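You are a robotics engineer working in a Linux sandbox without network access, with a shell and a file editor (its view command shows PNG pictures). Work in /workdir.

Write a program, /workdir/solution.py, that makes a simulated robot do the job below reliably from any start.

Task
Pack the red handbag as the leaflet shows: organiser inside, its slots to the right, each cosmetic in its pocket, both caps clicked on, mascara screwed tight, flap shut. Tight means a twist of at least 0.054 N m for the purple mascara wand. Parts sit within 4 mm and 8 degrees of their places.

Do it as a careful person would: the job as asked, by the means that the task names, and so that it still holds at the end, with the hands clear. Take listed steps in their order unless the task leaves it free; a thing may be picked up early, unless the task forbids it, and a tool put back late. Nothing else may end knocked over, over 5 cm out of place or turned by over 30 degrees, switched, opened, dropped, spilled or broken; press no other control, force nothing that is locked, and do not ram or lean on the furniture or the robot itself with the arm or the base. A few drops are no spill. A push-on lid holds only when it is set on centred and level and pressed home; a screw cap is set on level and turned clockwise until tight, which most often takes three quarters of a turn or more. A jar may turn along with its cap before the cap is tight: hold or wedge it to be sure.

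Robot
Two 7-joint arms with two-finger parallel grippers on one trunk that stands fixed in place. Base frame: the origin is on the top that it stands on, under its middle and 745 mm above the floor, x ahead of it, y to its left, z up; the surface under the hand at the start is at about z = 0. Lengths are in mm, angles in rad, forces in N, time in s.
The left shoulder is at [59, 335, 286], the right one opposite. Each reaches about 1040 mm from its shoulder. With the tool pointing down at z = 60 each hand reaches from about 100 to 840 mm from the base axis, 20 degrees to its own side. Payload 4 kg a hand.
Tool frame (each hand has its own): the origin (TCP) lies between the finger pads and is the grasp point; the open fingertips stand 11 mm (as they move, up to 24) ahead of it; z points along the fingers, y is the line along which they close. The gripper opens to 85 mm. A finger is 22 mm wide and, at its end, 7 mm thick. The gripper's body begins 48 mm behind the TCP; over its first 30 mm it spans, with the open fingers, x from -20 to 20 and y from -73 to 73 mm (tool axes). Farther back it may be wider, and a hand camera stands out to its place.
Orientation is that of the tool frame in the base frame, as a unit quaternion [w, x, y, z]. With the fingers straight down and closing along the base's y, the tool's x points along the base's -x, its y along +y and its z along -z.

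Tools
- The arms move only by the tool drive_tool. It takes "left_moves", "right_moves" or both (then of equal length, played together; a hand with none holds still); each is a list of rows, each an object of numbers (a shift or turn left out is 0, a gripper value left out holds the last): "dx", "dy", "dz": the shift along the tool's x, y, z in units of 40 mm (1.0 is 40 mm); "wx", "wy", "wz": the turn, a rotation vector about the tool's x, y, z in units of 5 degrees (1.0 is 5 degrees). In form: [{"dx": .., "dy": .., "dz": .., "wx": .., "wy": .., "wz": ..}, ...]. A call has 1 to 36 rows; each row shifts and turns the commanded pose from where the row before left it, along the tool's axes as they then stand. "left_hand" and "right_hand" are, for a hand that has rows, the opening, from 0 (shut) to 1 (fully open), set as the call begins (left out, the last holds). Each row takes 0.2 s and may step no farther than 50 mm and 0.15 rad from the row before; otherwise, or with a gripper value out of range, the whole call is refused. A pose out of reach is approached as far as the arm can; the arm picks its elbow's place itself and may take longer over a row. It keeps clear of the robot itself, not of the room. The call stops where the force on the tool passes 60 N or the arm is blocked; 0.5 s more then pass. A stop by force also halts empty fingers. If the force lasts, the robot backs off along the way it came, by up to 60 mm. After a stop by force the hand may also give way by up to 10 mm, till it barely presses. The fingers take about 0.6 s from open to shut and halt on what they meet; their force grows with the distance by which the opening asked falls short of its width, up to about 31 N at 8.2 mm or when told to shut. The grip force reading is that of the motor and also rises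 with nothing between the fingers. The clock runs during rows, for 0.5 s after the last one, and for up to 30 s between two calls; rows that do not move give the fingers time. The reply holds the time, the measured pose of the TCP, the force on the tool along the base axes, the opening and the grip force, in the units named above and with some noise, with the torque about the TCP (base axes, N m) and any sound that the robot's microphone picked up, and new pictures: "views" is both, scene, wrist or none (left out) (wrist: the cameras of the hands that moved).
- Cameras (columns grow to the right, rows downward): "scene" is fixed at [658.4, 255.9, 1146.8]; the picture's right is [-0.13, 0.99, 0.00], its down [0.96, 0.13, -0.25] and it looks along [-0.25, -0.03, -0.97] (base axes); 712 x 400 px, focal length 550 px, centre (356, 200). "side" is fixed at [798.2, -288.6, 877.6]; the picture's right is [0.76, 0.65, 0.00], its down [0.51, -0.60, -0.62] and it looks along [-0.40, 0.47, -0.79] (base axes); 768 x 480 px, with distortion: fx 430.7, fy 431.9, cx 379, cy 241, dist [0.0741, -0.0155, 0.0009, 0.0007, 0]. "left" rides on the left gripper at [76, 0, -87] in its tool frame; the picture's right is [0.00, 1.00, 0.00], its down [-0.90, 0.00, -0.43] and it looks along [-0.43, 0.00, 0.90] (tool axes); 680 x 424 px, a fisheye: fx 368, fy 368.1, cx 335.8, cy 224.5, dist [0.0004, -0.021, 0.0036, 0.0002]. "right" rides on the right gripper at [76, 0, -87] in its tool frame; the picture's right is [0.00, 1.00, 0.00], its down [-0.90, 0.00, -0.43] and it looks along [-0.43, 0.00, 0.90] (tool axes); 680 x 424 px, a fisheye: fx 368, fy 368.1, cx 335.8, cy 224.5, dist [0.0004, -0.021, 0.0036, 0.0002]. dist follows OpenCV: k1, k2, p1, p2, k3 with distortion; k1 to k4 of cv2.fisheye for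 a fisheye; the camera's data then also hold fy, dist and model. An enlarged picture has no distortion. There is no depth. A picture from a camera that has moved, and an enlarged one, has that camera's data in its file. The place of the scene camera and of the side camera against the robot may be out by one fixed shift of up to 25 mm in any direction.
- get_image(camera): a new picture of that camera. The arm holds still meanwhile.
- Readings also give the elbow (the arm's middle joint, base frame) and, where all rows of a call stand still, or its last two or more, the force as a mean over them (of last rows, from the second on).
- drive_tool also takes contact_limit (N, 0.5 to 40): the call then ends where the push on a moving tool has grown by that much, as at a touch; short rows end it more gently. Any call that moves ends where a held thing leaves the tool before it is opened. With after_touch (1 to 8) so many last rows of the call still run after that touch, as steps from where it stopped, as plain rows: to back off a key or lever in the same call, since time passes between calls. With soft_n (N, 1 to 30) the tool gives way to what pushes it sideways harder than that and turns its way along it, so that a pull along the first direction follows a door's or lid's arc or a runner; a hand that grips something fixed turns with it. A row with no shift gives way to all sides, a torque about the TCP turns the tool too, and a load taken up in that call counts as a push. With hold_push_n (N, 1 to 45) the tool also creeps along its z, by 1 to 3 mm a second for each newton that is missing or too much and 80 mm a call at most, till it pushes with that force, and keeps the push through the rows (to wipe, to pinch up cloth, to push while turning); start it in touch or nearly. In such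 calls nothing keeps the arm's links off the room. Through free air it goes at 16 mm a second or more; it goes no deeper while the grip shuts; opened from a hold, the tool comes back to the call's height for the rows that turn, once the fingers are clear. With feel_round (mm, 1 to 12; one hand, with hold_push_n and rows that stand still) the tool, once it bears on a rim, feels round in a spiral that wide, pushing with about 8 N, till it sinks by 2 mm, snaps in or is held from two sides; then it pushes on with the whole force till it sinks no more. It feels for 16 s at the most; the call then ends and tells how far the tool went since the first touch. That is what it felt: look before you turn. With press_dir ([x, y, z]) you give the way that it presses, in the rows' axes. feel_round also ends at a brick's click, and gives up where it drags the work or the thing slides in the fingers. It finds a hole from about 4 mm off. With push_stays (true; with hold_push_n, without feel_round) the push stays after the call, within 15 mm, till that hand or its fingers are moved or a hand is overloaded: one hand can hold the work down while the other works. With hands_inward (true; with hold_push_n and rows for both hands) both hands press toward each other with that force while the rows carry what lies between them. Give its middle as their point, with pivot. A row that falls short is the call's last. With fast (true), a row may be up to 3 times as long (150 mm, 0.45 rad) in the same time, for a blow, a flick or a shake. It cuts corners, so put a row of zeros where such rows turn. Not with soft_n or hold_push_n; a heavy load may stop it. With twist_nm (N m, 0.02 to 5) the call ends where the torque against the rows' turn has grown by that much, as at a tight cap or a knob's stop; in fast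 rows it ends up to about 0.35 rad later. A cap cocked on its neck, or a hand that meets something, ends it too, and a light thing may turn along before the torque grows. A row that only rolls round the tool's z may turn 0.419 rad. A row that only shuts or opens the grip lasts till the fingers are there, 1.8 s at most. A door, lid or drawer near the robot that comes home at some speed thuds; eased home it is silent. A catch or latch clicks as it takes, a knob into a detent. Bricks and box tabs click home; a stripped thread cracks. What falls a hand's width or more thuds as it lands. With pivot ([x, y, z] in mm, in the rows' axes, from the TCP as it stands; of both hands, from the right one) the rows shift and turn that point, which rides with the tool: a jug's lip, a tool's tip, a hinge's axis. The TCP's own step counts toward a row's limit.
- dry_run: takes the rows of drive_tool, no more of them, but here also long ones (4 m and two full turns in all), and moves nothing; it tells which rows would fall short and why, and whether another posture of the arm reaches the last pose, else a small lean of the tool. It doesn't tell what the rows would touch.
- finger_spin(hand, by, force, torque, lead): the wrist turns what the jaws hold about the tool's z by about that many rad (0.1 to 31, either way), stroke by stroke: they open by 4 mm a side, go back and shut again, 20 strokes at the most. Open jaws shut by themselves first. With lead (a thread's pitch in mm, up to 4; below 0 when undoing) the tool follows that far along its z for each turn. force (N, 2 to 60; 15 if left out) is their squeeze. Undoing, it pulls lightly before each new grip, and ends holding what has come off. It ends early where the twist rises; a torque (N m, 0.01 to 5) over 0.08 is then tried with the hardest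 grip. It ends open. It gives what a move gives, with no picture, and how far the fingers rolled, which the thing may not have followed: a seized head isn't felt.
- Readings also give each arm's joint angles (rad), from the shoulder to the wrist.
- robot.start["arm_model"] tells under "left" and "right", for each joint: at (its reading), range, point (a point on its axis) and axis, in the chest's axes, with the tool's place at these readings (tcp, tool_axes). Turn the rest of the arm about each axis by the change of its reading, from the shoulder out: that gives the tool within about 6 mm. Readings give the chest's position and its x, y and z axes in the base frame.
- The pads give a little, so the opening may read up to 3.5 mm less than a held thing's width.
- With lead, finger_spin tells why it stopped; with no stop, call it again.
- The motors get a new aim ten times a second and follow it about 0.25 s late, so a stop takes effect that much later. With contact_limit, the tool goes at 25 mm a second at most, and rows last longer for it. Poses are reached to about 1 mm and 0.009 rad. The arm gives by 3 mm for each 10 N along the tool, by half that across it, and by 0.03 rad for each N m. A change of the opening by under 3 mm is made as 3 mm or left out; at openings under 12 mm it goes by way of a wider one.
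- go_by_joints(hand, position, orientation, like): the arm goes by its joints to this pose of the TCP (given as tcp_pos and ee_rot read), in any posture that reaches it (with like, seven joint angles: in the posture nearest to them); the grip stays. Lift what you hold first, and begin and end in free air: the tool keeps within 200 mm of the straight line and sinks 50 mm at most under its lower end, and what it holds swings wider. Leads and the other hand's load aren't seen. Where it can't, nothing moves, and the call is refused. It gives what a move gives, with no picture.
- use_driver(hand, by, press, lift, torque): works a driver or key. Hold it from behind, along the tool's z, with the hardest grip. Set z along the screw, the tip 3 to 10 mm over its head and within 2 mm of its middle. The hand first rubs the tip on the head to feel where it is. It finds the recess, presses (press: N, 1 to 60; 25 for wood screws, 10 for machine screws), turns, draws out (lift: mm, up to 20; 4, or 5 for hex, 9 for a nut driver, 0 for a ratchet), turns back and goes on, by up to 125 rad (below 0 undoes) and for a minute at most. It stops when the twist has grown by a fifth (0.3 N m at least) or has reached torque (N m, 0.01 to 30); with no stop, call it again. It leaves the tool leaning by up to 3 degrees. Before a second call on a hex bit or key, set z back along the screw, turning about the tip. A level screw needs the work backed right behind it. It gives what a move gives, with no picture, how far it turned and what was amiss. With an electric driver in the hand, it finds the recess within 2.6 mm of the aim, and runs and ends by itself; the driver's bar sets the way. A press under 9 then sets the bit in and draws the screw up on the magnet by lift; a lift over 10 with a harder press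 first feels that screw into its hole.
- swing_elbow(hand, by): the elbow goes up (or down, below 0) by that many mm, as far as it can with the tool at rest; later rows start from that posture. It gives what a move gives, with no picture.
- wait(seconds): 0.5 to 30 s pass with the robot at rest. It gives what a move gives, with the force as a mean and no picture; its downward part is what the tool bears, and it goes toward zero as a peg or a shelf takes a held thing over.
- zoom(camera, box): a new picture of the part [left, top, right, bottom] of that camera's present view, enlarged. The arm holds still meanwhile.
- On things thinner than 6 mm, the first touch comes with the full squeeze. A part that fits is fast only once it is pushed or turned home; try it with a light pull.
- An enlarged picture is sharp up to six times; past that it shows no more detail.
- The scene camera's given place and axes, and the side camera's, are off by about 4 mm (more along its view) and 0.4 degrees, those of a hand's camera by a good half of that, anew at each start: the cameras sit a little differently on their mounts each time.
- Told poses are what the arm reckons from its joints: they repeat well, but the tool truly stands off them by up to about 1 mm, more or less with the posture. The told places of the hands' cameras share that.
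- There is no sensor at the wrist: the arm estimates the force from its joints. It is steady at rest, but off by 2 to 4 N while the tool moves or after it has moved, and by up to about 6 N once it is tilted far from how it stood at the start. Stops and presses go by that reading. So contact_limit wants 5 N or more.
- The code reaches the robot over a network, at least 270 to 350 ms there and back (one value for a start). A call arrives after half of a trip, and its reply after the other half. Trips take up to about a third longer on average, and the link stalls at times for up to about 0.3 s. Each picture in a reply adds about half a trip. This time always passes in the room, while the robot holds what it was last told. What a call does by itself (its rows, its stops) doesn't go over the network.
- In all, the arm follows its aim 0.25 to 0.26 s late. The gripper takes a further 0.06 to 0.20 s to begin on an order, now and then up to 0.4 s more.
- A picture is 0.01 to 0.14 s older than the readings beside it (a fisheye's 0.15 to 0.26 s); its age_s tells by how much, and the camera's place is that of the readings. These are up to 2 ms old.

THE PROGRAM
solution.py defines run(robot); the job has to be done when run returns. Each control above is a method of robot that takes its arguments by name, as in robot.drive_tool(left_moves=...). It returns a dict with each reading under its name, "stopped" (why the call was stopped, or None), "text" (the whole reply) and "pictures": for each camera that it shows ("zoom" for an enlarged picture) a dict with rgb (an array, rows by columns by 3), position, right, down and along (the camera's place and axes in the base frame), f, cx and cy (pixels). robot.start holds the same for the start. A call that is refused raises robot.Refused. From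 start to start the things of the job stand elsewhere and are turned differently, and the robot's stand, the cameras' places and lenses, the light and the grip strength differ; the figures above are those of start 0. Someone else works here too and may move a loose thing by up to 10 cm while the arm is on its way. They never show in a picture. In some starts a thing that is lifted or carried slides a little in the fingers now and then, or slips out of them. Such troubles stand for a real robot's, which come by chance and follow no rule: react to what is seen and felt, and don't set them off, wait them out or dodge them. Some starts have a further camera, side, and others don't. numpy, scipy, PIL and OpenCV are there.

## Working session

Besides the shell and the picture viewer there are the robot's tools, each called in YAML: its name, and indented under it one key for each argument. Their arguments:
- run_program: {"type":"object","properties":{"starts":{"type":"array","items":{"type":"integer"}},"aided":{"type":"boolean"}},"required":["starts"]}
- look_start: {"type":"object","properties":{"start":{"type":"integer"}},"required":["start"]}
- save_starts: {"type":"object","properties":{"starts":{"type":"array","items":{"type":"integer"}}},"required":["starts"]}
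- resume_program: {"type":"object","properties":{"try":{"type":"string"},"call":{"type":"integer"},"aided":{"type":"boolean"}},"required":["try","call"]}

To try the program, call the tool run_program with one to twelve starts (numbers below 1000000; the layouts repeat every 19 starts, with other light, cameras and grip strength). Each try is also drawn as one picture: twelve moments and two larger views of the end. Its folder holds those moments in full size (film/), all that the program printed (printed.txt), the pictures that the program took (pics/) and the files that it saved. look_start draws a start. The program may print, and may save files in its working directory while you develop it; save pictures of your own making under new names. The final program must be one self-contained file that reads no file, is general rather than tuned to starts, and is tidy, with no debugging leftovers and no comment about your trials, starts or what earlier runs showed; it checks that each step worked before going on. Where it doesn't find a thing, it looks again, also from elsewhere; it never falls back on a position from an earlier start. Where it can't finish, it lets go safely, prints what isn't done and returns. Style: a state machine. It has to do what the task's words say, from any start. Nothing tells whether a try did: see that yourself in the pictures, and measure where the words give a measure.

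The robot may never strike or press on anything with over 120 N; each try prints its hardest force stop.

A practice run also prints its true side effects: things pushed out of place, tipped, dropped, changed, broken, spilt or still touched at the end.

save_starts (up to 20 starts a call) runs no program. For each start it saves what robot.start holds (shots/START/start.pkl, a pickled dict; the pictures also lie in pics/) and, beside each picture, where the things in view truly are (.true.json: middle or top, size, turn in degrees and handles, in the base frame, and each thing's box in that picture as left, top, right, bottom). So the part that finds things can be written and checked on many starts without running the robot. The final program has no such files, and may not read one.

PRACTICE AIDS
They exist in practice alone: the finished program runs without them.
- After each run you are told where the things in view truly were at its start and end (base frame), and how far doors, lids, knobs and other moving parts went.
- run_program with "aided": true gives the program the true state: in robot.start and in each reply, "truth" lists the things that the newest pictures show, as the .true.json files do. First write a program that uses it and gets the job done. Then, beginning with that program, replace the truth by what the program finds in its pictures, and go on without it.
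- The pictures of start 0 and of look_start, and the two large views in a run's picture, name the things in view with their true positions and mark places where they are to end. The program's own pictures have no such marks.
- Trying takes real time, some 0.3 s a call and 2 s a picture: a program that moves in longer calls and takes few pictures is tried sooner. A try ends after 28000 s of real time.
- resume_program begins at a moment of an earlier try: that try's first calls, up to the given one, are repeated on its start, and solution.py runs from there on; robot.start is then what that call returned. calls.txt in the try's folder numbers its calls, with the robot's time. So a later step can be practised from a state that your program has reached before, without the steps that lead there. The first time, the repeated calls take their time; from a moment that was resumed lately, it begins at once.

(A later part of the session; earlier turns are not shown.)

run_program:
  starts: [188,189,190,191,192,193,194,195,196,197,198,200]

```text
start 188: the program ran to its end; ended at 713 s after 369 calls; force stops 0; side effects: none; picture: runs/066_start188/film.png
truly, at the start (base frame, mm): red handbag middle [348.0, 287.0, 80.0], turned 89.0 degrees; beige organiser middle [240.0, 30.0, 72.0], turned 89.0 degrees; gold lipstick middle [359.0, -43.0, 46.0], turned 89.0 degrees; purple mascara middle [360.0, 27.0, 41.0], turned 89.0 degrees; teal perfume spray middle [361.0, 97.0, 50.0], turned 89.0 degrees; orange serum bottle middle [411.0, 486.0, 69.0], turned 89.0 degrees; pink highlighter carton middle [301.0, 507.0, 46.0], turned 89.0 degrees; black blusher compact middle [302.0, 587.0, 40.0], turned 89.0 degrees; gold lipstick cap middle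 [439.0, -44.0, 31.0], turned 89.0 degrees; purple mascara wand middle [440.0, 26.0, 70.0], turned 89.0 degrees; teal perfume cap middle [441.0, 96.0, 35.0], turned 89.0 degrees; steel wand stand middle [440.0, 26.0, 49.0], turned 89.0 degrees; red handbag flap middle [238.0, 288.0, 163.0], turned to 172.0 degrees (shut 0.0, open 172.0); white work board middle [338.0, 287.0, 11.0], turned 89.0 degrees
truly, at the end (base frame, mm): red handbag middle [349.0, 287.0, 80.0], turned 89.0 degrees; beige organiser middle [349.0, 288.0, 78.0], turned 89.0 degrees; gold lipstick middle [348.0, 192.0, 71.0], turned 123.0 degrees; purple mascara middle [349.0, 224.0, 66.0], turned -141.0 degrees; teal perfume spray middle [349.0, 257.0, 75.0], turned 91.0 degrees; orange serum bottle middle [350.0, 321.0, 82.0], turned 89.0 degrees; pink highlighter carton middle [350.0, 357.0, 71.0], turned 89.0 degrees; black blusher compact middle [351.0, 389.0, 65.0], turned 90.0 degrees; gold lipstick cap middle [348.0, 192.0, 90.0], turned 120.0 degrees; purple mascara wand middle [349.0, 224.0, 91.0], turned 179.0 degrees; teal perfume cap middle [349.0, 257.0, 108.0], turned 91.0 degrees; red handbag flap middle [370.0, 287.0, 126.0], turned to -0.0 degrees (shut 0.0, open 172.0); handbag leaflet middle [-29.0, 639.0, 133.0], turned 99.0 degrees
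truly, parts that move: red handbag flap turns from 0 (shut) to 172 (open) degrees: 172 at the start, -0 to 172 on the way, -0 at the end
The handbag is packed and shut.

start 189: the program ran to its end; ended at 964 s after 461 calls; force stops 0; side effects: none; picture: runs/066_start189/film.png
truly, at the start (base frame, mm): red handbag middle [360.0, 290.0, 80.0], turned 90.0 degrees; beige organiser middle [255.0, 32.0, 72.0], turned 90.0 degrees; gold lipstick middle [473.0, -105.0, 36.0], turned -103.0 degrees; purple mascara middle [375.0, 30.0, 41.0], turned 90.0 degrees; teal perfume spray middle [145.0, 258.0, 11.0], turned -88.0 degrees; orange serum bottle middle [420.0, 490.0, 69.0], turned 90.0 degrees; pink highlighter carton middle [310.0, 510.0, 46.0], turned 90.0 degrees; black blusher compact middle [310.0, 590.0, 40.0], turned 90.0 degrees; gold lipstick cap middle [528.0, -51.0, 10.0], turned -160.0 degrees; purple mascara wand middle [455.0, 30.0, 70.0], turned 90.0 degrees; teal perfume cap middle [455.0, 100.0, 35.0], turned 90.0 degrees; red handbag flap middle [250.0, 290.0, 163.0], turned to 172.0 degrees (shut 0.0, open 172.0); steel wand stand middle [455.0, 30.0, 49.0], turned 90.0 degrees; white work board middle [350.0, 290.0, 11.0], turned 90.0 degrees
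truly, at the end (base frame, mm): red handbag middle [361.0, 290.0, 80.0], turned 90.0 degrees; beige organiser middle [360.0, 289.0, 78.0], turned 90.0 degrees; gold lipstick middle [361.0, 193.0, 71.0], turned -79.0 degrees; purple mascara middle [361.0, 225.0, 66.0], turned -140.0 degrees; teal perfume spray middle [361.0, 258.0, 75.0], turned -147.0 degrees; orange serum bottle middle [361.0, 322.0, 82.0], turned 90.0 degrees; pink highlighter carton middle [360.0, 358.0, 71.0], turned 91.0 degrees; black blusher compact middle [360.0, 390.0, 65.0], turned 89.0 degrees; gold lipstick cap middle [361.0, 193.0, 90.0], turned -4.0 degrees; purple mascara wand middle [361.0, 225.0, 91.0], turned -177.0 degrees; teal perfume cap middle [361.0, 258.0, 108.0], turned 92.0 degrees; handbag leaflet middle [29.0, 620.0, 133.0], turned 82.0 degrees; red handbag flap middle [381.0, 290.0, 126.0], turned to -0.0 degrees (shut 0.0, open 172.0)
truly, parts that move: red handbag flap turns from 0 (shut) to 172 (open) degrees: 172 at the start, -0 to 172 on the way, -0 at the end
The handbag is packed and shut.

start 190: the program ran to its end; ended at 810 s after 412 calls; force stops 0; side effects: none; picture: runs/066_start190/film.png
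truly, at the start (base frame, mm): red handbag middle [355.0, 292.0, 80.0], turned 90.0 degrees; beige organiser middle [251.0, 34.0, 72.0], turned 90.0 degrees; gold lipstick middle [371.0, -38.0, 46.0], turned 90.0 degrees; purple mascara middle [371.0, 32.0, 41.0], turned 90.0 degrees; teal perfume spray middle [523.0, 239.0, 40.0], turned 43.0 degrees; orange serum bottle middle [415.0, 493.0, 69.0], turned 90.0 degrees; pink highlighter carton middle [305.0, 512.0, 46.0], turned 90.0 degrees; black blusher compact middle [305.0, 592.0, 40.0], turned 90.0 degrees; gold lipstick cap middle [463.0, -108.0, 10.0], turned 120.0 degrees; purple mascara wand middle [451.0, 33.0, 70.0], turned 90.0 degrees; teal perfume cap middle [451.0, 103.0, 35.0], turned 90.0 degrees; steel wand stand middle [451.0, 33.0, 49.0], turned 90.0 degrees; red handbag flap middle [245.0, 292.0, 163.0], turned to 172.0 degrees (shut 0.0, open 172.0); white work board middle [345.0, 292.0, 11.0], turned 90.0 degrees
truly, at the end (base frame, mm): red handbag middle [356.0, 292.0, 80.0], turned 90.0 degrees; beige organiser middle [357.0, 293.0, 78.0], turned 90.0 degrees; gold lipstick middle [357.0, 197.0, 71.0], turned 124.0 degrees; purple mascara middle [357.0, 229.0, 66.0], turned 68.0 degrees; teal perfume spray middle [358.0, 262.0, 75.0], turned 42.0 degrees; orange serum bottle middle [357.0, 327.0, 82.0], turned 98.0 degrees; pink highlighter carton middle [358.0, 362.0, 71.0], turned 90.0 degrees; black blusher compact middle [357.0, 394.0, 65.0], turned 91.0 degrees; gold lipstick cap middle [357.0, 197.0, 90.0], turned 18.0 degrees; purple mascara wand middle [357.0, 229.0, 91.0], turned 31.0 degrees; teal perfume cap middle [358.0, 262.0, 108.0], turned 90.0 degrees; handbag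 leaflet middle [40.0, 615.0, 133.0], turned 81.0 degrees; red handbag flap middle [377.0, 292.0, 126.0], turned to -0.0 degrees (shut 0.0, open 172.0)
truly, parts that move: red handbag flap turns from 0 (shut) to 172 (open) degrees: 172 at the start, -0 to 172 on the way, -0 at the end
The handbag is packed and shut.

start 191: the program ran to its end; ended at 742 s after 382 calls; force stops 0; side effects: none; picture: runs/066_start191/film.png
truly, at the start (base frame, mm): red handbag middle [374.0, 303.0, 80.0], turned 89.0 degrees; beige organiser middle [263.0, 48.0, 72.0], turned 89.0 degrees; gold lipstick middle [381.0, -27.0, 46.0], turned 89.0 degrees; purple mascara middle [383.0, 43.0, 41.0], turned 89.0 degrees; teal perfume spray middle [385.0, 113.0, 50.0], turned 89.0 degrees; orange serum bottle middle [439.0, 502.0, 69.0], turned 89.0 degrees; pink highlighter carton middle [329.0, 524.0, 46.0], turned 89.0 degrees; black blusher compact middle [331.0, 604.0, 40.0], turned 89.0 degrees; gold lipstick cap middle [461.0, -29.0, 31.0], turned 89.0 degrees; purple mascara wand middle [463.0, 41.0, 70.0], turned 89.0 degrees; teal perfume cap middle [464.0, 111.0, 35.0], turned 89.0 degrees; red handbag flap middle [264.0, 306.0, 163.0], turned to 172.0 degrees (shut 0.0, open 172.0); steel wand stand middle [463.0, 41.0, 49.0], turned 89.0 degrees; white work board middle [364.0, 303.0, 11.0], turned 89.0 degrees
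truly, at the end (base frame, mm): red handbag middle [375.0, 303.0, 80.0], turned 89.0 degrees; beige organiser middle [375.0, 305.0, 78.0], turned 88.0 degrees; gold lipstick middle [373.0, 208.0, 71.0], turned 122.0 degrees; purple mascara middle [374.0, 241.0, 66.0], turned 114.0 degrees; teal perfume spray middle [375.0, 273.0, 75.0], turned 88.0 degrees; orange serum bottle middle [377.0, 337.0, 82.0], turned 89.0 degrees; pink highlighter carton middle [378.0, 373.0, 71.0], turned 88.0 degrees; black blusher compact middle [379.0, 406.0, 65.0], turned 88.0 degrees; gold lipstick cap middle [373.0, 208.0, 90.0], turned 103.0 degrees; purple mascara wand middle [374.0, 241.0, 91.0], turned 101.0 degrees; teal perfume cap middle [375.0, 273.0, 108.0], turned 88.0 degrees; red handbag flap middle [396.0, 303.0, 126.0], turned to -0.0 degrees (shut 0.0, open 172.0); handbag leaflet middle [3.0, 657.0, 133.0], turned 100.0 degrees
truly, parts that move: red handbag flap turns from 0 (shut) to 172 (open) degrees: 172 at the start, -0 to 172 on the way, -0 at the end
The handbag is packed and shut.

start 192: the program ran to its end; ended at 808 s after 413 calls; force stops 0; side effects: none; picture: runs/066_start192/film.png
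truly, at the start (base frame, mm): red handbag middle [366.0, 314.0, 80.0], turned 91.0 degrees; beige organiser middle [264.0, 55.0, 72.0], turned 91.0 degrees; gold lipstick middle [385.0, -15.0, 46.0], turned 91.0 degrees; purple mascara middle [384.0, 55.0, 41.0], turned 91.0 degrees; teal perfume spray middle [383.0, 125.0, 50.0], turned 91.0 degrees; orange serum bottle middle [423.0, 515.0, 69.0], turned 91.0 degrees; pink highlighter carton middle [313.0, 534.0, 46.0], turned 91.0 degrees; black blusher compact middle [312.0, 614.0, 40.0], turned 91.0 degrees; gold lipstick cap middle [481.0, -76.0, 10.0], turned -66.0 degrees; purple mascara wand middle [464.0, 56.0, 70.0], turned 91.0 degrees; teal perfume cap middle [463.0, 126.0, 35.0], turned 91.0 degrees; steel wand stand middle [464.0, 56.0, 49.0], turned 91.0 degrees; red handbag flap middle [256.0, 313.0, 163.0], turned to 172.0 degrees (shut 0.0, open 172.0); white work board middle [356.0, 314.0, 11.0], turned 91.0 degrees
truly, at the end (base frame, mm): red handbag middle [366.0, 314.0, 80.0], turned 91.0 degrees; beige organiser middle [367.0, 314.0, 78.0], turned 91.0 degrees; gold lipstick middle [368.0, 218.0, 71.0], turned 124.0 degrees; purple mascara middle [368.0, 251.0, 66.0], turned -158.0 degrees; teal perfume spray middle [367.0, 284.0, 75.0], turned 91.0 degrees; orange serum bottle middle [367.0, 348.0, 82.0], turned 90.0 degrees; pink highlighter carton middle [367.0, 384.0, 71.0], turned 90.0 degrees; black blusher compact middle [366.0, 416.0, 65.0], turned 91.0 degrees; gold lipstick cap middle [368.0, 218.0, 90.0], turned -128.0 degrees; purple mascara wand middle [368.0, 251.0, 91.0], turned -170.0 degrees; teal perfume cap middle [367.0, 284.0, 108.0], turned 90.0 degrees;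 red handbag flap middle [387.0, 315.0, 126.0], turned to -0.0 degrees (shut 0.0, open 172.0); handbag leaflet middle [-5.0, 620.0, 133.0], turned 85.0 degrees
truly, parts that move: red handbag flap turns from 0 (shut) to 172 (open) degrees: 172 at the start, -0 to 172 on the way, -0 at the end
The handbag is packed and shut.

start 193: the program ran to its end; ended at 720 s after 369 calls; force stops 0; side effects: none; picture: runs/066_start193/film.png
truly, at the start (base frame, mm): red handbag middle [346.0, 328.0, 80.0], turned 88.0 degrees; beige organiser middle [232.0, 74.0, 72.0], turned 88.0 degrees; gold lipstick middle [417.0, -65.0, 36.0], turned -6.0 degrees; purple mascara middle [351.0, 68.0, 41.0], turned 88.0 degrees; teal perfume spray middle [354.0, 137.0, 50.0], turned 88.0 degrees; orange serum bottle middle [413.0, 526.0, 69.0], turned 88.0 degrees; pink highlighter carton middle [304.0, 550.0, 46.0], turned 88.0 degrees; black blusher compact middle [307.0, 630.0, 40.0], turned 88.0 degrees; gold lipstick cap middle [429.0, -5.0, 31.0], turned 88.0 degrees; purple mascara wand middle [431.0, 65.0, 70.0], turned 88.0 degrees; teal perfume cap middle [434.0, 135.0, 35.0], turned 88.0 degrees; steel wand stand middle [431.0, 65.0, 49.0], turned 88.0 degrees; red handbag flap middle [236.0, 332.0, 163.0], turned to 172.0 degrees (shut 0.0, open 172.0); white work board middle [336.0, 328.0, 11.0], turned 88.0 degrees
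truly, at the end (base frame, mm): red handbag middle [346.0, 328.0, 80.0], turned 88.0 degrees; beige organiser middle [347.0, 328.0, 78.0], turned 88.0 degrees; gold lipstick middle [343.0, 232.0, 71.0], turned 28.0 degrees; purple mascara middle [345.0, 265.0, 66.0], turned 76.0 degrees; teal perfume spray middle [346.0, 297.0, 75.0], turned 88.0 degrees; orange serum bottle middle [349.0, 362.0, 82.0], turned 88.0 degrees; pink highlighter carton middle [350.0, 398.0, 71.0], turned 87.0 degrees; black blusher compact middle [351.0, 429.0, 65.0], turned 88.0 degrees; gold lipstick cap middle [343.0, 232.0, 90.0], turned 103.0 degrees; purple mascara wand middle [345.0, 265.0, 91.0], turned 63.0 degrees; teal perfume cap middle [346.0, 297.0, 108.0], turned 88.0 degrees; red handbag flap middle [367.0, 327.0, 126.0], turned to -0.0 degrees (shut 0.0, open 172.0); handbag leaflet middle [-34.0, 636.0, 133.0], turned 103.0 degrees
truly, parts that move: red handbag flap turns from 0 (shut) to 172 (open) degrees: 172 at the start, -0 to 172 on the way, -0 at the end
The handbag is packed and shut.

start 194: the program ran to its end; ended at 898 s after 431 calls; force stops 0; side effects: none; picture: runs/066_start194/film.png
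truly, at the start (base frame, mm): red handbag middle [343.0, 327.0, 80.0], turned 88.0 degrees; beige organiser middle [230.0, 73.0, 72.0], turned 88.0 degrees; gold lipstick middle [546.0, 50.0, 9.0], turned 87.0 degrees; purple mascara middle [350.0, 67.0, 41.0], turned 88.0 degrees; teal perfume spray middle [352.0, 137.0, 50.0], turned 88.0 degrees; orange serum bottle middle [410.0, 525.0, 69.0], turned 88.0 degrees; pink highlighter carton middle [301.0, 549.0, 46.0], turned 88.0 degrees; black blusher compact middle [303.0, 629.0, 40.0], turned 88.0 degrees; gold lipstick cap middle [530.0, -73.0, 10.0], turned -127.0 degrees; purple mascara wand middle [430.0, 64.0, 70.0], turned 88.0 degrees; teal perfume cap middle [432.0, 134.0, 35.0], turned 88.0 degrees; steel wand stand middle [430.0, 64.0, 49.0], turned 88.0 degrees; red handbag flap middle [233.0, 331.0, 163.0], turned to 172.0 degrees (shut 0.0, open 172.0); white work board middle [333.0, 328.0, 11.0], turned 88.0 degrees
truly, at the end (base frame, mm): red handbag middle [344.0, 328.0, 80.0], turned 88.0 degrees; beige organiser middle [344.0, 328.0, 78.0], turned 88.0 degrees; gold lipstick middle [340.0, 231.0, 71.0], turned -114.0 degrees; purple mascara middle [342.0, 264.0, 66.0], turned -160.0 degrees; teal perfume spray middle [343.0, 297.0, 75.0], turned 86.0 degrees; orange serum bottle middle [345.0, 361.0, 82.0], turned 88.0 degrees; pink highlighter carton middle [348.0, 397.0, 71.0], turned 88.0 degrees; black blusher compact middle [349.0, 429.0, 65.0], turned 89.0 degrees; gold lipstick cap middle [340.0, 231.0, 90.0], turned -24.0 degrees; purple mascara wand middle [342.0, 264.0, 91.0], turned -172.0 degrees; teal perfume cap middle [343.0, 297.0, 108.0], turned 88.0 degrees; red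 handbag flap middle [364.0, 327.0, 126.0], turned to -0.0 degrees (shut 0.0, open 172.0)
truly, parts that move: red handbag flap turns from 0 (shut) to 172 (open) degrees: 172 at the start, -0 to 172 on the way, -0 at the end
The handbag is packed and shut.

start 195: the program ran to its end; ended at 880 s after 419 calls; force stops 0; side effects: none; picture: runs/066_start195/film.png
truly, at the start (base frame, mm): red handbag middle [368.0, 296.0, 80.0], turned 91.0 degrees; beige organiser middle [270.0, 36.0, 72.0], turned 91.0 degrees; gold lipstick middle [192.0, 40.0, 36.0], turned -35.0 degrees; purple mascara middle [390.0, 37.0, 41.0], turned 91.0 degrees; teal perfume spray middle [138.0, 142.0, 11.0], turned 78.0 degrees; orange serum bottle middle [423.0, 498.0, 69.0], turned 91.0 degrees; pink highlighter carton middle [312.0, 515.0, 46.0], turned 91.0 degrees; black blusher compact middle [310.0, 595.0, 40.0], turned 91.0 degrees; gold lipstick cap middle [472.0, -31.0, 31.0], turned 91.0 degrees; purple mascara wand middle [470.0, 39.0, 70.0], turned 91.0 degrees; teal perfume cap middle [468.0, 109.0, 35.0], turned 91.0 degrees; red handbag flap middle [258.0, 293.0, 163.0], turned to 172.0 degrees (shut 0.0, open 172.0); steel wand stand middle [470.0, 39.0, 49.0], turned 91.0 degrees; white work board middle [358.0, 296.0, 11.0], turned 91.0 degrees
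truly, at the end (base frame, mm): red handbag middle [368.0, 296.0, 80.0], turned 92.0 degrees; beige organiser middle [368.0, 297.0, 78.0], turned 92.0 degrees; gold lipstick middle [371.0, 200.0, 71.0], turned 14.0 degrees; purple mascara middle [370.0, 233.0, 66.0], turned -130.0 degrees; teal perfume spray middle [369.0, 266.0, 75.0], turned -9.0 degrees; orange serum bottle middle [368.0, 330.0, 82.0], turned 92.0 degrees; pink highlighter carton middle [367.0, 366.0, 71.0], turned 92.0 degrees; black blusher compact middle [365.0, 398.0, 65.0], turned 92.0 degrees; gold lipstick cap middle [371.0, 200.0, 90.0], turned 122.0 degrees; purple mascara wand middle [370.0, 233.0, 91.0], turned -169.0 degrees; teal perfume cap middle [369.0, 266.0, 108.0], turned 91.0 degrees; red handbag flap middle [389.0, 297.0, 126.0], turned to -0.0 degrees (shut 0.0, open 172.0); handbag leaflet middle [-3.0, 679.0, 133.0], turned 97.0 degrees
truly, parts that move: red handbag flap turns from 0 (shut) to 172 (open) degrees: 172 at the start, -0 to 172 on the way, -0 at the end
The handbag is packed and shut.

start 196: the program ran to its end; ended at 813 s after 407 calls; force stops 0; side effects: none; picture: runs/066_start196/film.png
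truly, at the start (base frame, mm): red handbag middle [347.0, 312.0, 80.0], turned 86.0 degrees; beige organiser middle [225.0, 61.0, 72.0], turned 86.0 degrees; gold lipstick middle [446.0, -86.0, 36.0], turned -36.0 degrees; purple mascara middle [345.0, 51.0, 41.0], turned 86.0 degrees; teal perfume spray middle [514.0, 305.0, 40.0], turned -71.0 degrees; orange serum bottle middle [420.0, 507.0, 69.0], turned 86.0 degrees; pink highlighter carton middle [312.0, 535.0, 46.0], turned 86.0 degrees; black blusher compact middle [317.0, 614.0, 40.0], turned 86.0 degrees; gold lipstick cap middle [420.0, -24.0, 31.0], turned 86.0 degrees; purple mascara wand middle [424.0, 46.0, 70.0], turned 86.0 degrees; teal perfume cap middle [429.0, 116.0, 35.0], turned 86.0 degrees; steel wand stand middle [424.0, 46.0, 49.0], turned 86.0 degrees; red handbag flap middle [237.0, 319.0, 163.0], turned to 172.0 degrees (shut 0.0, open 172.0); white work board middle [337.0, 312.0, 11.0], turned 86.0 degrees
truly, at the end (base frame, mm): red handbag middle [347.0, 312.0, 80.0], turned 86.0 degrees; beige organiser middle [348.0, 313.0, 78.0], turned 87.0 degrees; gold lipstick middle [343.0, 217.0, 71.0], turned -10.0 degrees; purple mascara middle [345.0, 250.0, 66.0], turned -164.0 degrees; teal perfume spray middle [346.0, 282.0, 75.0], turned -68.0 degrees; orange serum bottle middle [350.0, 347.0, 82.0], turned 87.0 degrees; pink highlighter carton middle [352.0, 382.0, 71.0], turned 87.0 degrees; black blusher compact middle [354.0, 414.0, 65.0], turned 85.0 degrees; gold lipstick cap middle [343.0, 217.0, 90.0], turned 102.0 degrees; purple mascara wand middle [345.0, 250.0, 91.0], turned -176.0 degrees; teal perfume cap middle [346.0, 282.0, 108.0], turned 86.0 degrees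; red handbag flap middle [368.0, 310.0, 126.0], turned to -0.0 degrees (shut 0.0, open 172.0); handbag leaflet middle [-37.0, 626.0, 133.0], turned 92.0 degrees
truly, parts that move: red handbag flap turns from 0 (shut) to 172 (open) degrees: 172 at the start, -0 to 172 on the way, -0 at the end
grasp: the blusher compact slipped out of the fingers
The handbag is packed and shut.

start 197: the program ran to its end; ended at 806 s after 406 calls; force stops 0; side effects: none; picture: runs/066_start197/film.png
truly, at the start (base frame, mm): red handbag middle [355.0, 301.0, 80.0], turned 88.0 degrees; beige organiser middle [239.0, 47.0, 72.0], turned 88.0 degrees; gold lipstick middle [516.0, 202.0, 36.0], turned 77.0 degrees; purple mascara middle [359.0, 41.0, 41.0], turned 88.0 degrees; teal perfume spray middle [362.0, 110.0, 50.0], turned 88.0 degrees; orange serum bottle middle [423.0, 498.0, 69.0], turned 88.0 degrees; pink highlighter carton middle [314.0, 523.0, 46.0], turned 88.0 degrees; black blusher compact middle [317.0, 603.0, 40.0], turned 88.0 degrees; gold lipstick cap middle [467.0, -111.0, 10.0], turned -64.0 degrees; purple mascara wand middle [439.0, 37.0, 70.0], turned 88.0 degrees; teal perfume cap middle [442.0, 107.0, 35.0], turned 88.0 degrees; steel wand stand middle [439.0, 37.0, 49.0], turned 88.0 degrees; red handbag flap middle [245.0, 305.0, 163.0], turned to 172.0 degrees (shut 0.0, open 172.0); white work board middle [345.0, 301.0, 11.0], turned 88.0 degrees
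truly, at the end (base frame, mm): red handbag middle [355.0, 301.0, 80.0], turned 88.0 degrees; beige organiser middle [354.0, 303.0, 78.0], turned 88.0 degrees; gold lipstick middle [351.0, 206.0, 71.0], turned 77.0 degrees; purple mascara middle [352.0, 240.0, 66.0], turned -168.0 degrees; teal perfume spray middle [353.0, 272.0, 75.0], turned 88.0 degrees; orange serum bottle middle [356.0, 337.0, 82.0], turned 88.0 degrees; pink highlighter carton middle [357.0, 372.0, 71.0], turned 88.0 degrees; black blusher compact middle [358.0, 403.0, 65.0], turned 88.0 degrees; gold lipstick cap middle [351.0, 206.0, 90.0], turned 0.0 degrees; purple mascara wand middle [352.0, 240.0, 91.0], turned 179.0 degrees; teal perfume cap middle [353.0, 272.0, 108.0], turned 89.0 degrees; red handbag flap middle [375.0, 300.0, 126.0], turned to -0.0 degrees (shut 0.0, open 172.0); handbag leaflet middle [-5.0, 634.0, 133.0], turned 74.0 degrees
truly, parts that move: red handbag flap turns from 0 (shut) to 172 (open) degrees: 172 at the start, -0 to 172 on the way, -0 at the end
The handbag is packed and shut.

start 198: the program ran to its end; ended at 694 s after 364 calls; force stops 0; side effects: none; picture: runs/066_start198/film.png
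truly, at the start (base frame, mm): red handbag middle [343.0, 310.0, 80.0], turned 86.0 degrees; beige organiser middle [221.0, 59.0, 72.0], turned 86.0 degrees; gold lipstick middle [336.0, -21.0, 46.0], turned 86.0 degrees; purple mascara middle [340.0, 49.0, 41.0], turned 86.0 degrees; teal perfume spray middle [345.0, 119.0, 50.0], turned 86.0 degrees; orange serum bottle middle [417.0, 505.0, 69.0], turned 86.0 degrees; pink highlighter carton middle [308.0, 533.0, 46.0], turned 86.0 degrees; black blusher compact middle [314.0, 612.0, 40.0], turned 86.0 degrees; gold lipstick cap middle [415.0, -26.0, 31.0], turned 86.0 degrees; purple mascara wand middle [420.0, 44.0, 70.0], turned 86.0 degrees; teal perfume cap middle [425.0, 114.0, 35.0], turned 86.0 degrees; steel wand stand middle [420.0, 44.0, 49.0], turned 86.0 degrees; red handbag flap middle [233.0, 317.0, 163.0], turned to 172.0 degrees (shut 0.0, open 172.0); white work board middle [333.0, 310.0, 11.0], turned 86.0 degrees
truly, at the end (base frame, mm): red handbag middle [344.0, 310.0, 80.0], turned 86.0 degrees; beige organiser middle [343.0, 309.0, 78.0], turned 86.0 degrees; gold lipstick middle [338.0, 213.0, 71.0], turned 121.0 degrees; purple mascara middle [340.0, 246.0, 66.0], turned -160.0 degrees; teal perfume spray middle [342.0, 278.0, 75.0], turned 86.0 degrees; orange serum bottle middle [417.0, 505.0, 69.0], turned 86.0 degrees; pink highlighter carton middle [308.0, 533.0, 46.0], turned 86.0 degrees; black blusher compact middle [314.0, 622.0, 44.0], turned 86.0 degrees; gold lipstick cap middle [338.0, 213.0, 90.0], turned 101.0 degrees; purple mascara wand middle [340.0, 246.0, 91.0], turned -172.0 degrees; teal perfume cap middle [342.0, 278.0, 108.0], turned 86.0 degrees; red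 handbag flap middle [234.0, 317.0, 163.0], turned to 172.0 degrees (shut 0.0, open 172.0); handbag leaflet middle [-21.0, 662.0, 133.0], turned 91.0 degrees
truly, parts that move: red handbag flap turns from 0 (shut) to 172 (open) degrees: 172 at the start, 172 to 172 on the way, 172 at the end
grasp: the blusher compact slipped out of the fingers
grasp: the blusher compact is no longer where it was
sweep: the blusher compact can't be pushed into the open
grasp: the blusher compact is not between the fingers
grasp: the blusher compact is no longer where it was
sweep: the blusher compact can't be pushed into the open
grasp: the blusher compact is not between the fingers
find: the blusher compact is not where it seemed to be
Not done: blusher compact, highlighter carton, serum, flap.

start 200: the program ran to its end; ended at 773 s after 396 calls; force stops 0; side effects: none; picture: runs/066_start200/film.png
truly, at the start (base frame, mm): red handbag middle [437.0, 191.0, 80.0], turned 44.0 degrees; beige organiser middle [178.0, 87.0, 72.0], turned 44.0 degrees; gold lipstick middle [210.0, -49.0, 46.0], turned 44.0 degrees; purple mascara middle [260.0, -1.0, 41.0], turned 44.0 degrees; teal perfume spray middle [300.0, 313.0, 40.0], turned -170.0 degrees; orange serum bottle middle [622.0, 287.0, 69.0], turned 44.0 degrees; pink highlighter carton middle [560.0, 380.0, 46.0], turned 44.0 degrees; black blusher compact middle [617.0, 435.0, 40.0], turned 44.0 degrees; gold lipstick cap middle [265.0, -107.0, 31.0], turned 44.0 degrees; purple mascara wand middle [316.0, -58.0, 70.0], turned 44.0 degrees; teal perfume cap middle [366.0, -10.0, 35.0], turned 44.0 degrees; red handbag flap middle [360.0, 270.0, 163.0], turned to 172.0 degrees (shut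 0.0, open 172.0); steel wand stand middle [316.0, -58.0, 49.0], turned 44.0 degrees; white work board middle [430.0, 198.0, 11.0], turned 44.0 degrees; handbag leaflet middle [289.0, 597.0, 133.0], turned 50.0 degrees
truly, at the end (base frame, mm): red handbag middle [437.0, 191.0, 80.0], turned 44.0 degrees; beige organiser middle [438.0, 191.0, 78.0], turned 44.0 degrees; gold lipstick middle [370.0, 124.0, 71.0], turned 44.0 degrees; purple mascara middle [393.0, 146.0, 66.0], turned 135.0 degrees; teal perfume spray middle [416.0, 169.0, 75.0], turned 42.0 degrees; orange serum bottle middle [463.0, 214.0, 82.0], turned 44.0 degrees; pink highlighter carton middle [488.0, 240.0, 71.0], turned 44.0 degrees; black blusher compact middle [510.0, 261.0, 65.0], turned 45.0 degrees; gold lipstick cap middle [370.0, 124.0, 90.0], turned 44.0 degrees; purple mascara wand middle [393.0, 146.0, 91.0], turned 135.0 degrees; teal perfume cap middle [416.0, 169.0, 108.0], turned 41.0 degrees; handbag leaflet middle [289.0, 597.0, 133.0], turned 50.0 degrees
truly, parts that move: red handbag flap turns from 0 (shut) to 172 (open) degrees: 172 at the start, -0 to 172 on the way, -0 at the end
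grasp: the organiser is not between the fingers
The handbag is packed and shut.
```

```bash
cd /workdir && cp solution.py old/sol_066.py && cp -r src old/src_066 && ls runs/066_start198 && ls runs/066_start198/film runs/066_start198/pics | head -120 && cat runs/066_start198/printed.txt && wc -l src/*.py solution.py
```

```text
calls.txt
film
film.png
pics
printed.txt
solution.py
runs/066_start198/film:
00_0s.png
01_27s.png
02_70s.png
03_100s.png
04_126s.png
05_165s.png
06_228s.png
07_285s.png
08_356s.png
09_440s.png
10_608s.png
11_694s.png

runs/066_start198/pics:
000_left.json
000_left.png
000_right.json
000_right.png
000_scene.json
000_scene.png
000_side.json
000_side.png
005_scene.json
005_scene.png
006_side.json
006_side.png
009_left.json
009_left.png
011_left.json
011_left.png
014_left.json
014_left.png
017_left.json
017_left.png
020_zoom.json
020_zoom.png
022_zoom.json
022_zoom.png
025_zoom.json
025_zoom.png
028_zoom.json
028_zoom.png
038_zoom.json
038_zoom.png
051_zoom.json
051_zoom.png
062_zoom.json
062_zoom.png
065_zoom.json
065_zoom.png
076_zoom.json
076_zoom.png
078_zoom.json
078_zoom.png
087_zoom.json
087_zoom.png
091_zoom.json
091_zoom.png
100_zoom.json
100_zoom.png
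103_zoom.json
103_zoom.png
112_zoom.json
112_zoom.png
115_zoom.json
115_zoom.png
125_zoom.json
125_zoom.png
127_zoom.json
127_zoom.png
136_zoom.json
136_zoom.png
140_zoom.json
140_zoom.png
149_zoom.json
149_zoom.png
151_zoom.json
151_zoom.png
173_zoom.json
173_zoom.png
177_zoom.json
177_zoom.png
186_zoom.json
186_zoom.png
188_zoom.json
188_zoom.png
210_zoom.json
210_zoom.png
212_zoom.json
212_zoom.png
221_zoom.json
221_zoom.png
223_zoom.json
223_zoom.png
307_zoom.json
307_zoom.png
310_zoom.json
310_zoom.png
319_zoom.json
319_zoom.png
323_zoom.json
323_zoom.png
330_left.json
330_left.png
333_zoom.json
333_zoom.png
337_zoom.json
337_zoom.png
341_zoom.json
341_zoom.png
344_left.json
344_left.png
347_left.json
347_left.png
350_zoom.json
350_zoom.png
353_zoom.json
353_zoom.png
357_zoom.json
grasp: the blusher compact slipped out of the fingers
grasp: the blusher compact is no longer where it was
sweep: the blusher compact can't be pushed into the open
grasp: the blusher compact is not between the fingers
grasp: the blusher compact is no longer where it was
sweep: the blusher compact can't be pushed into the open
grasp: the blusher compact is not between the fingers
find: the blusher compact is not where it seemed to be
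Not done: blusher compact, highlighter carton, serum, flap.
   321 src/a_motion.py
   190 src/b_view.py
   208 src/c_models.py
   312 src/d_world.py
   415 src/e_hands.py
   604 src/f_job.py
  2060 solution.py
  4110 total
```

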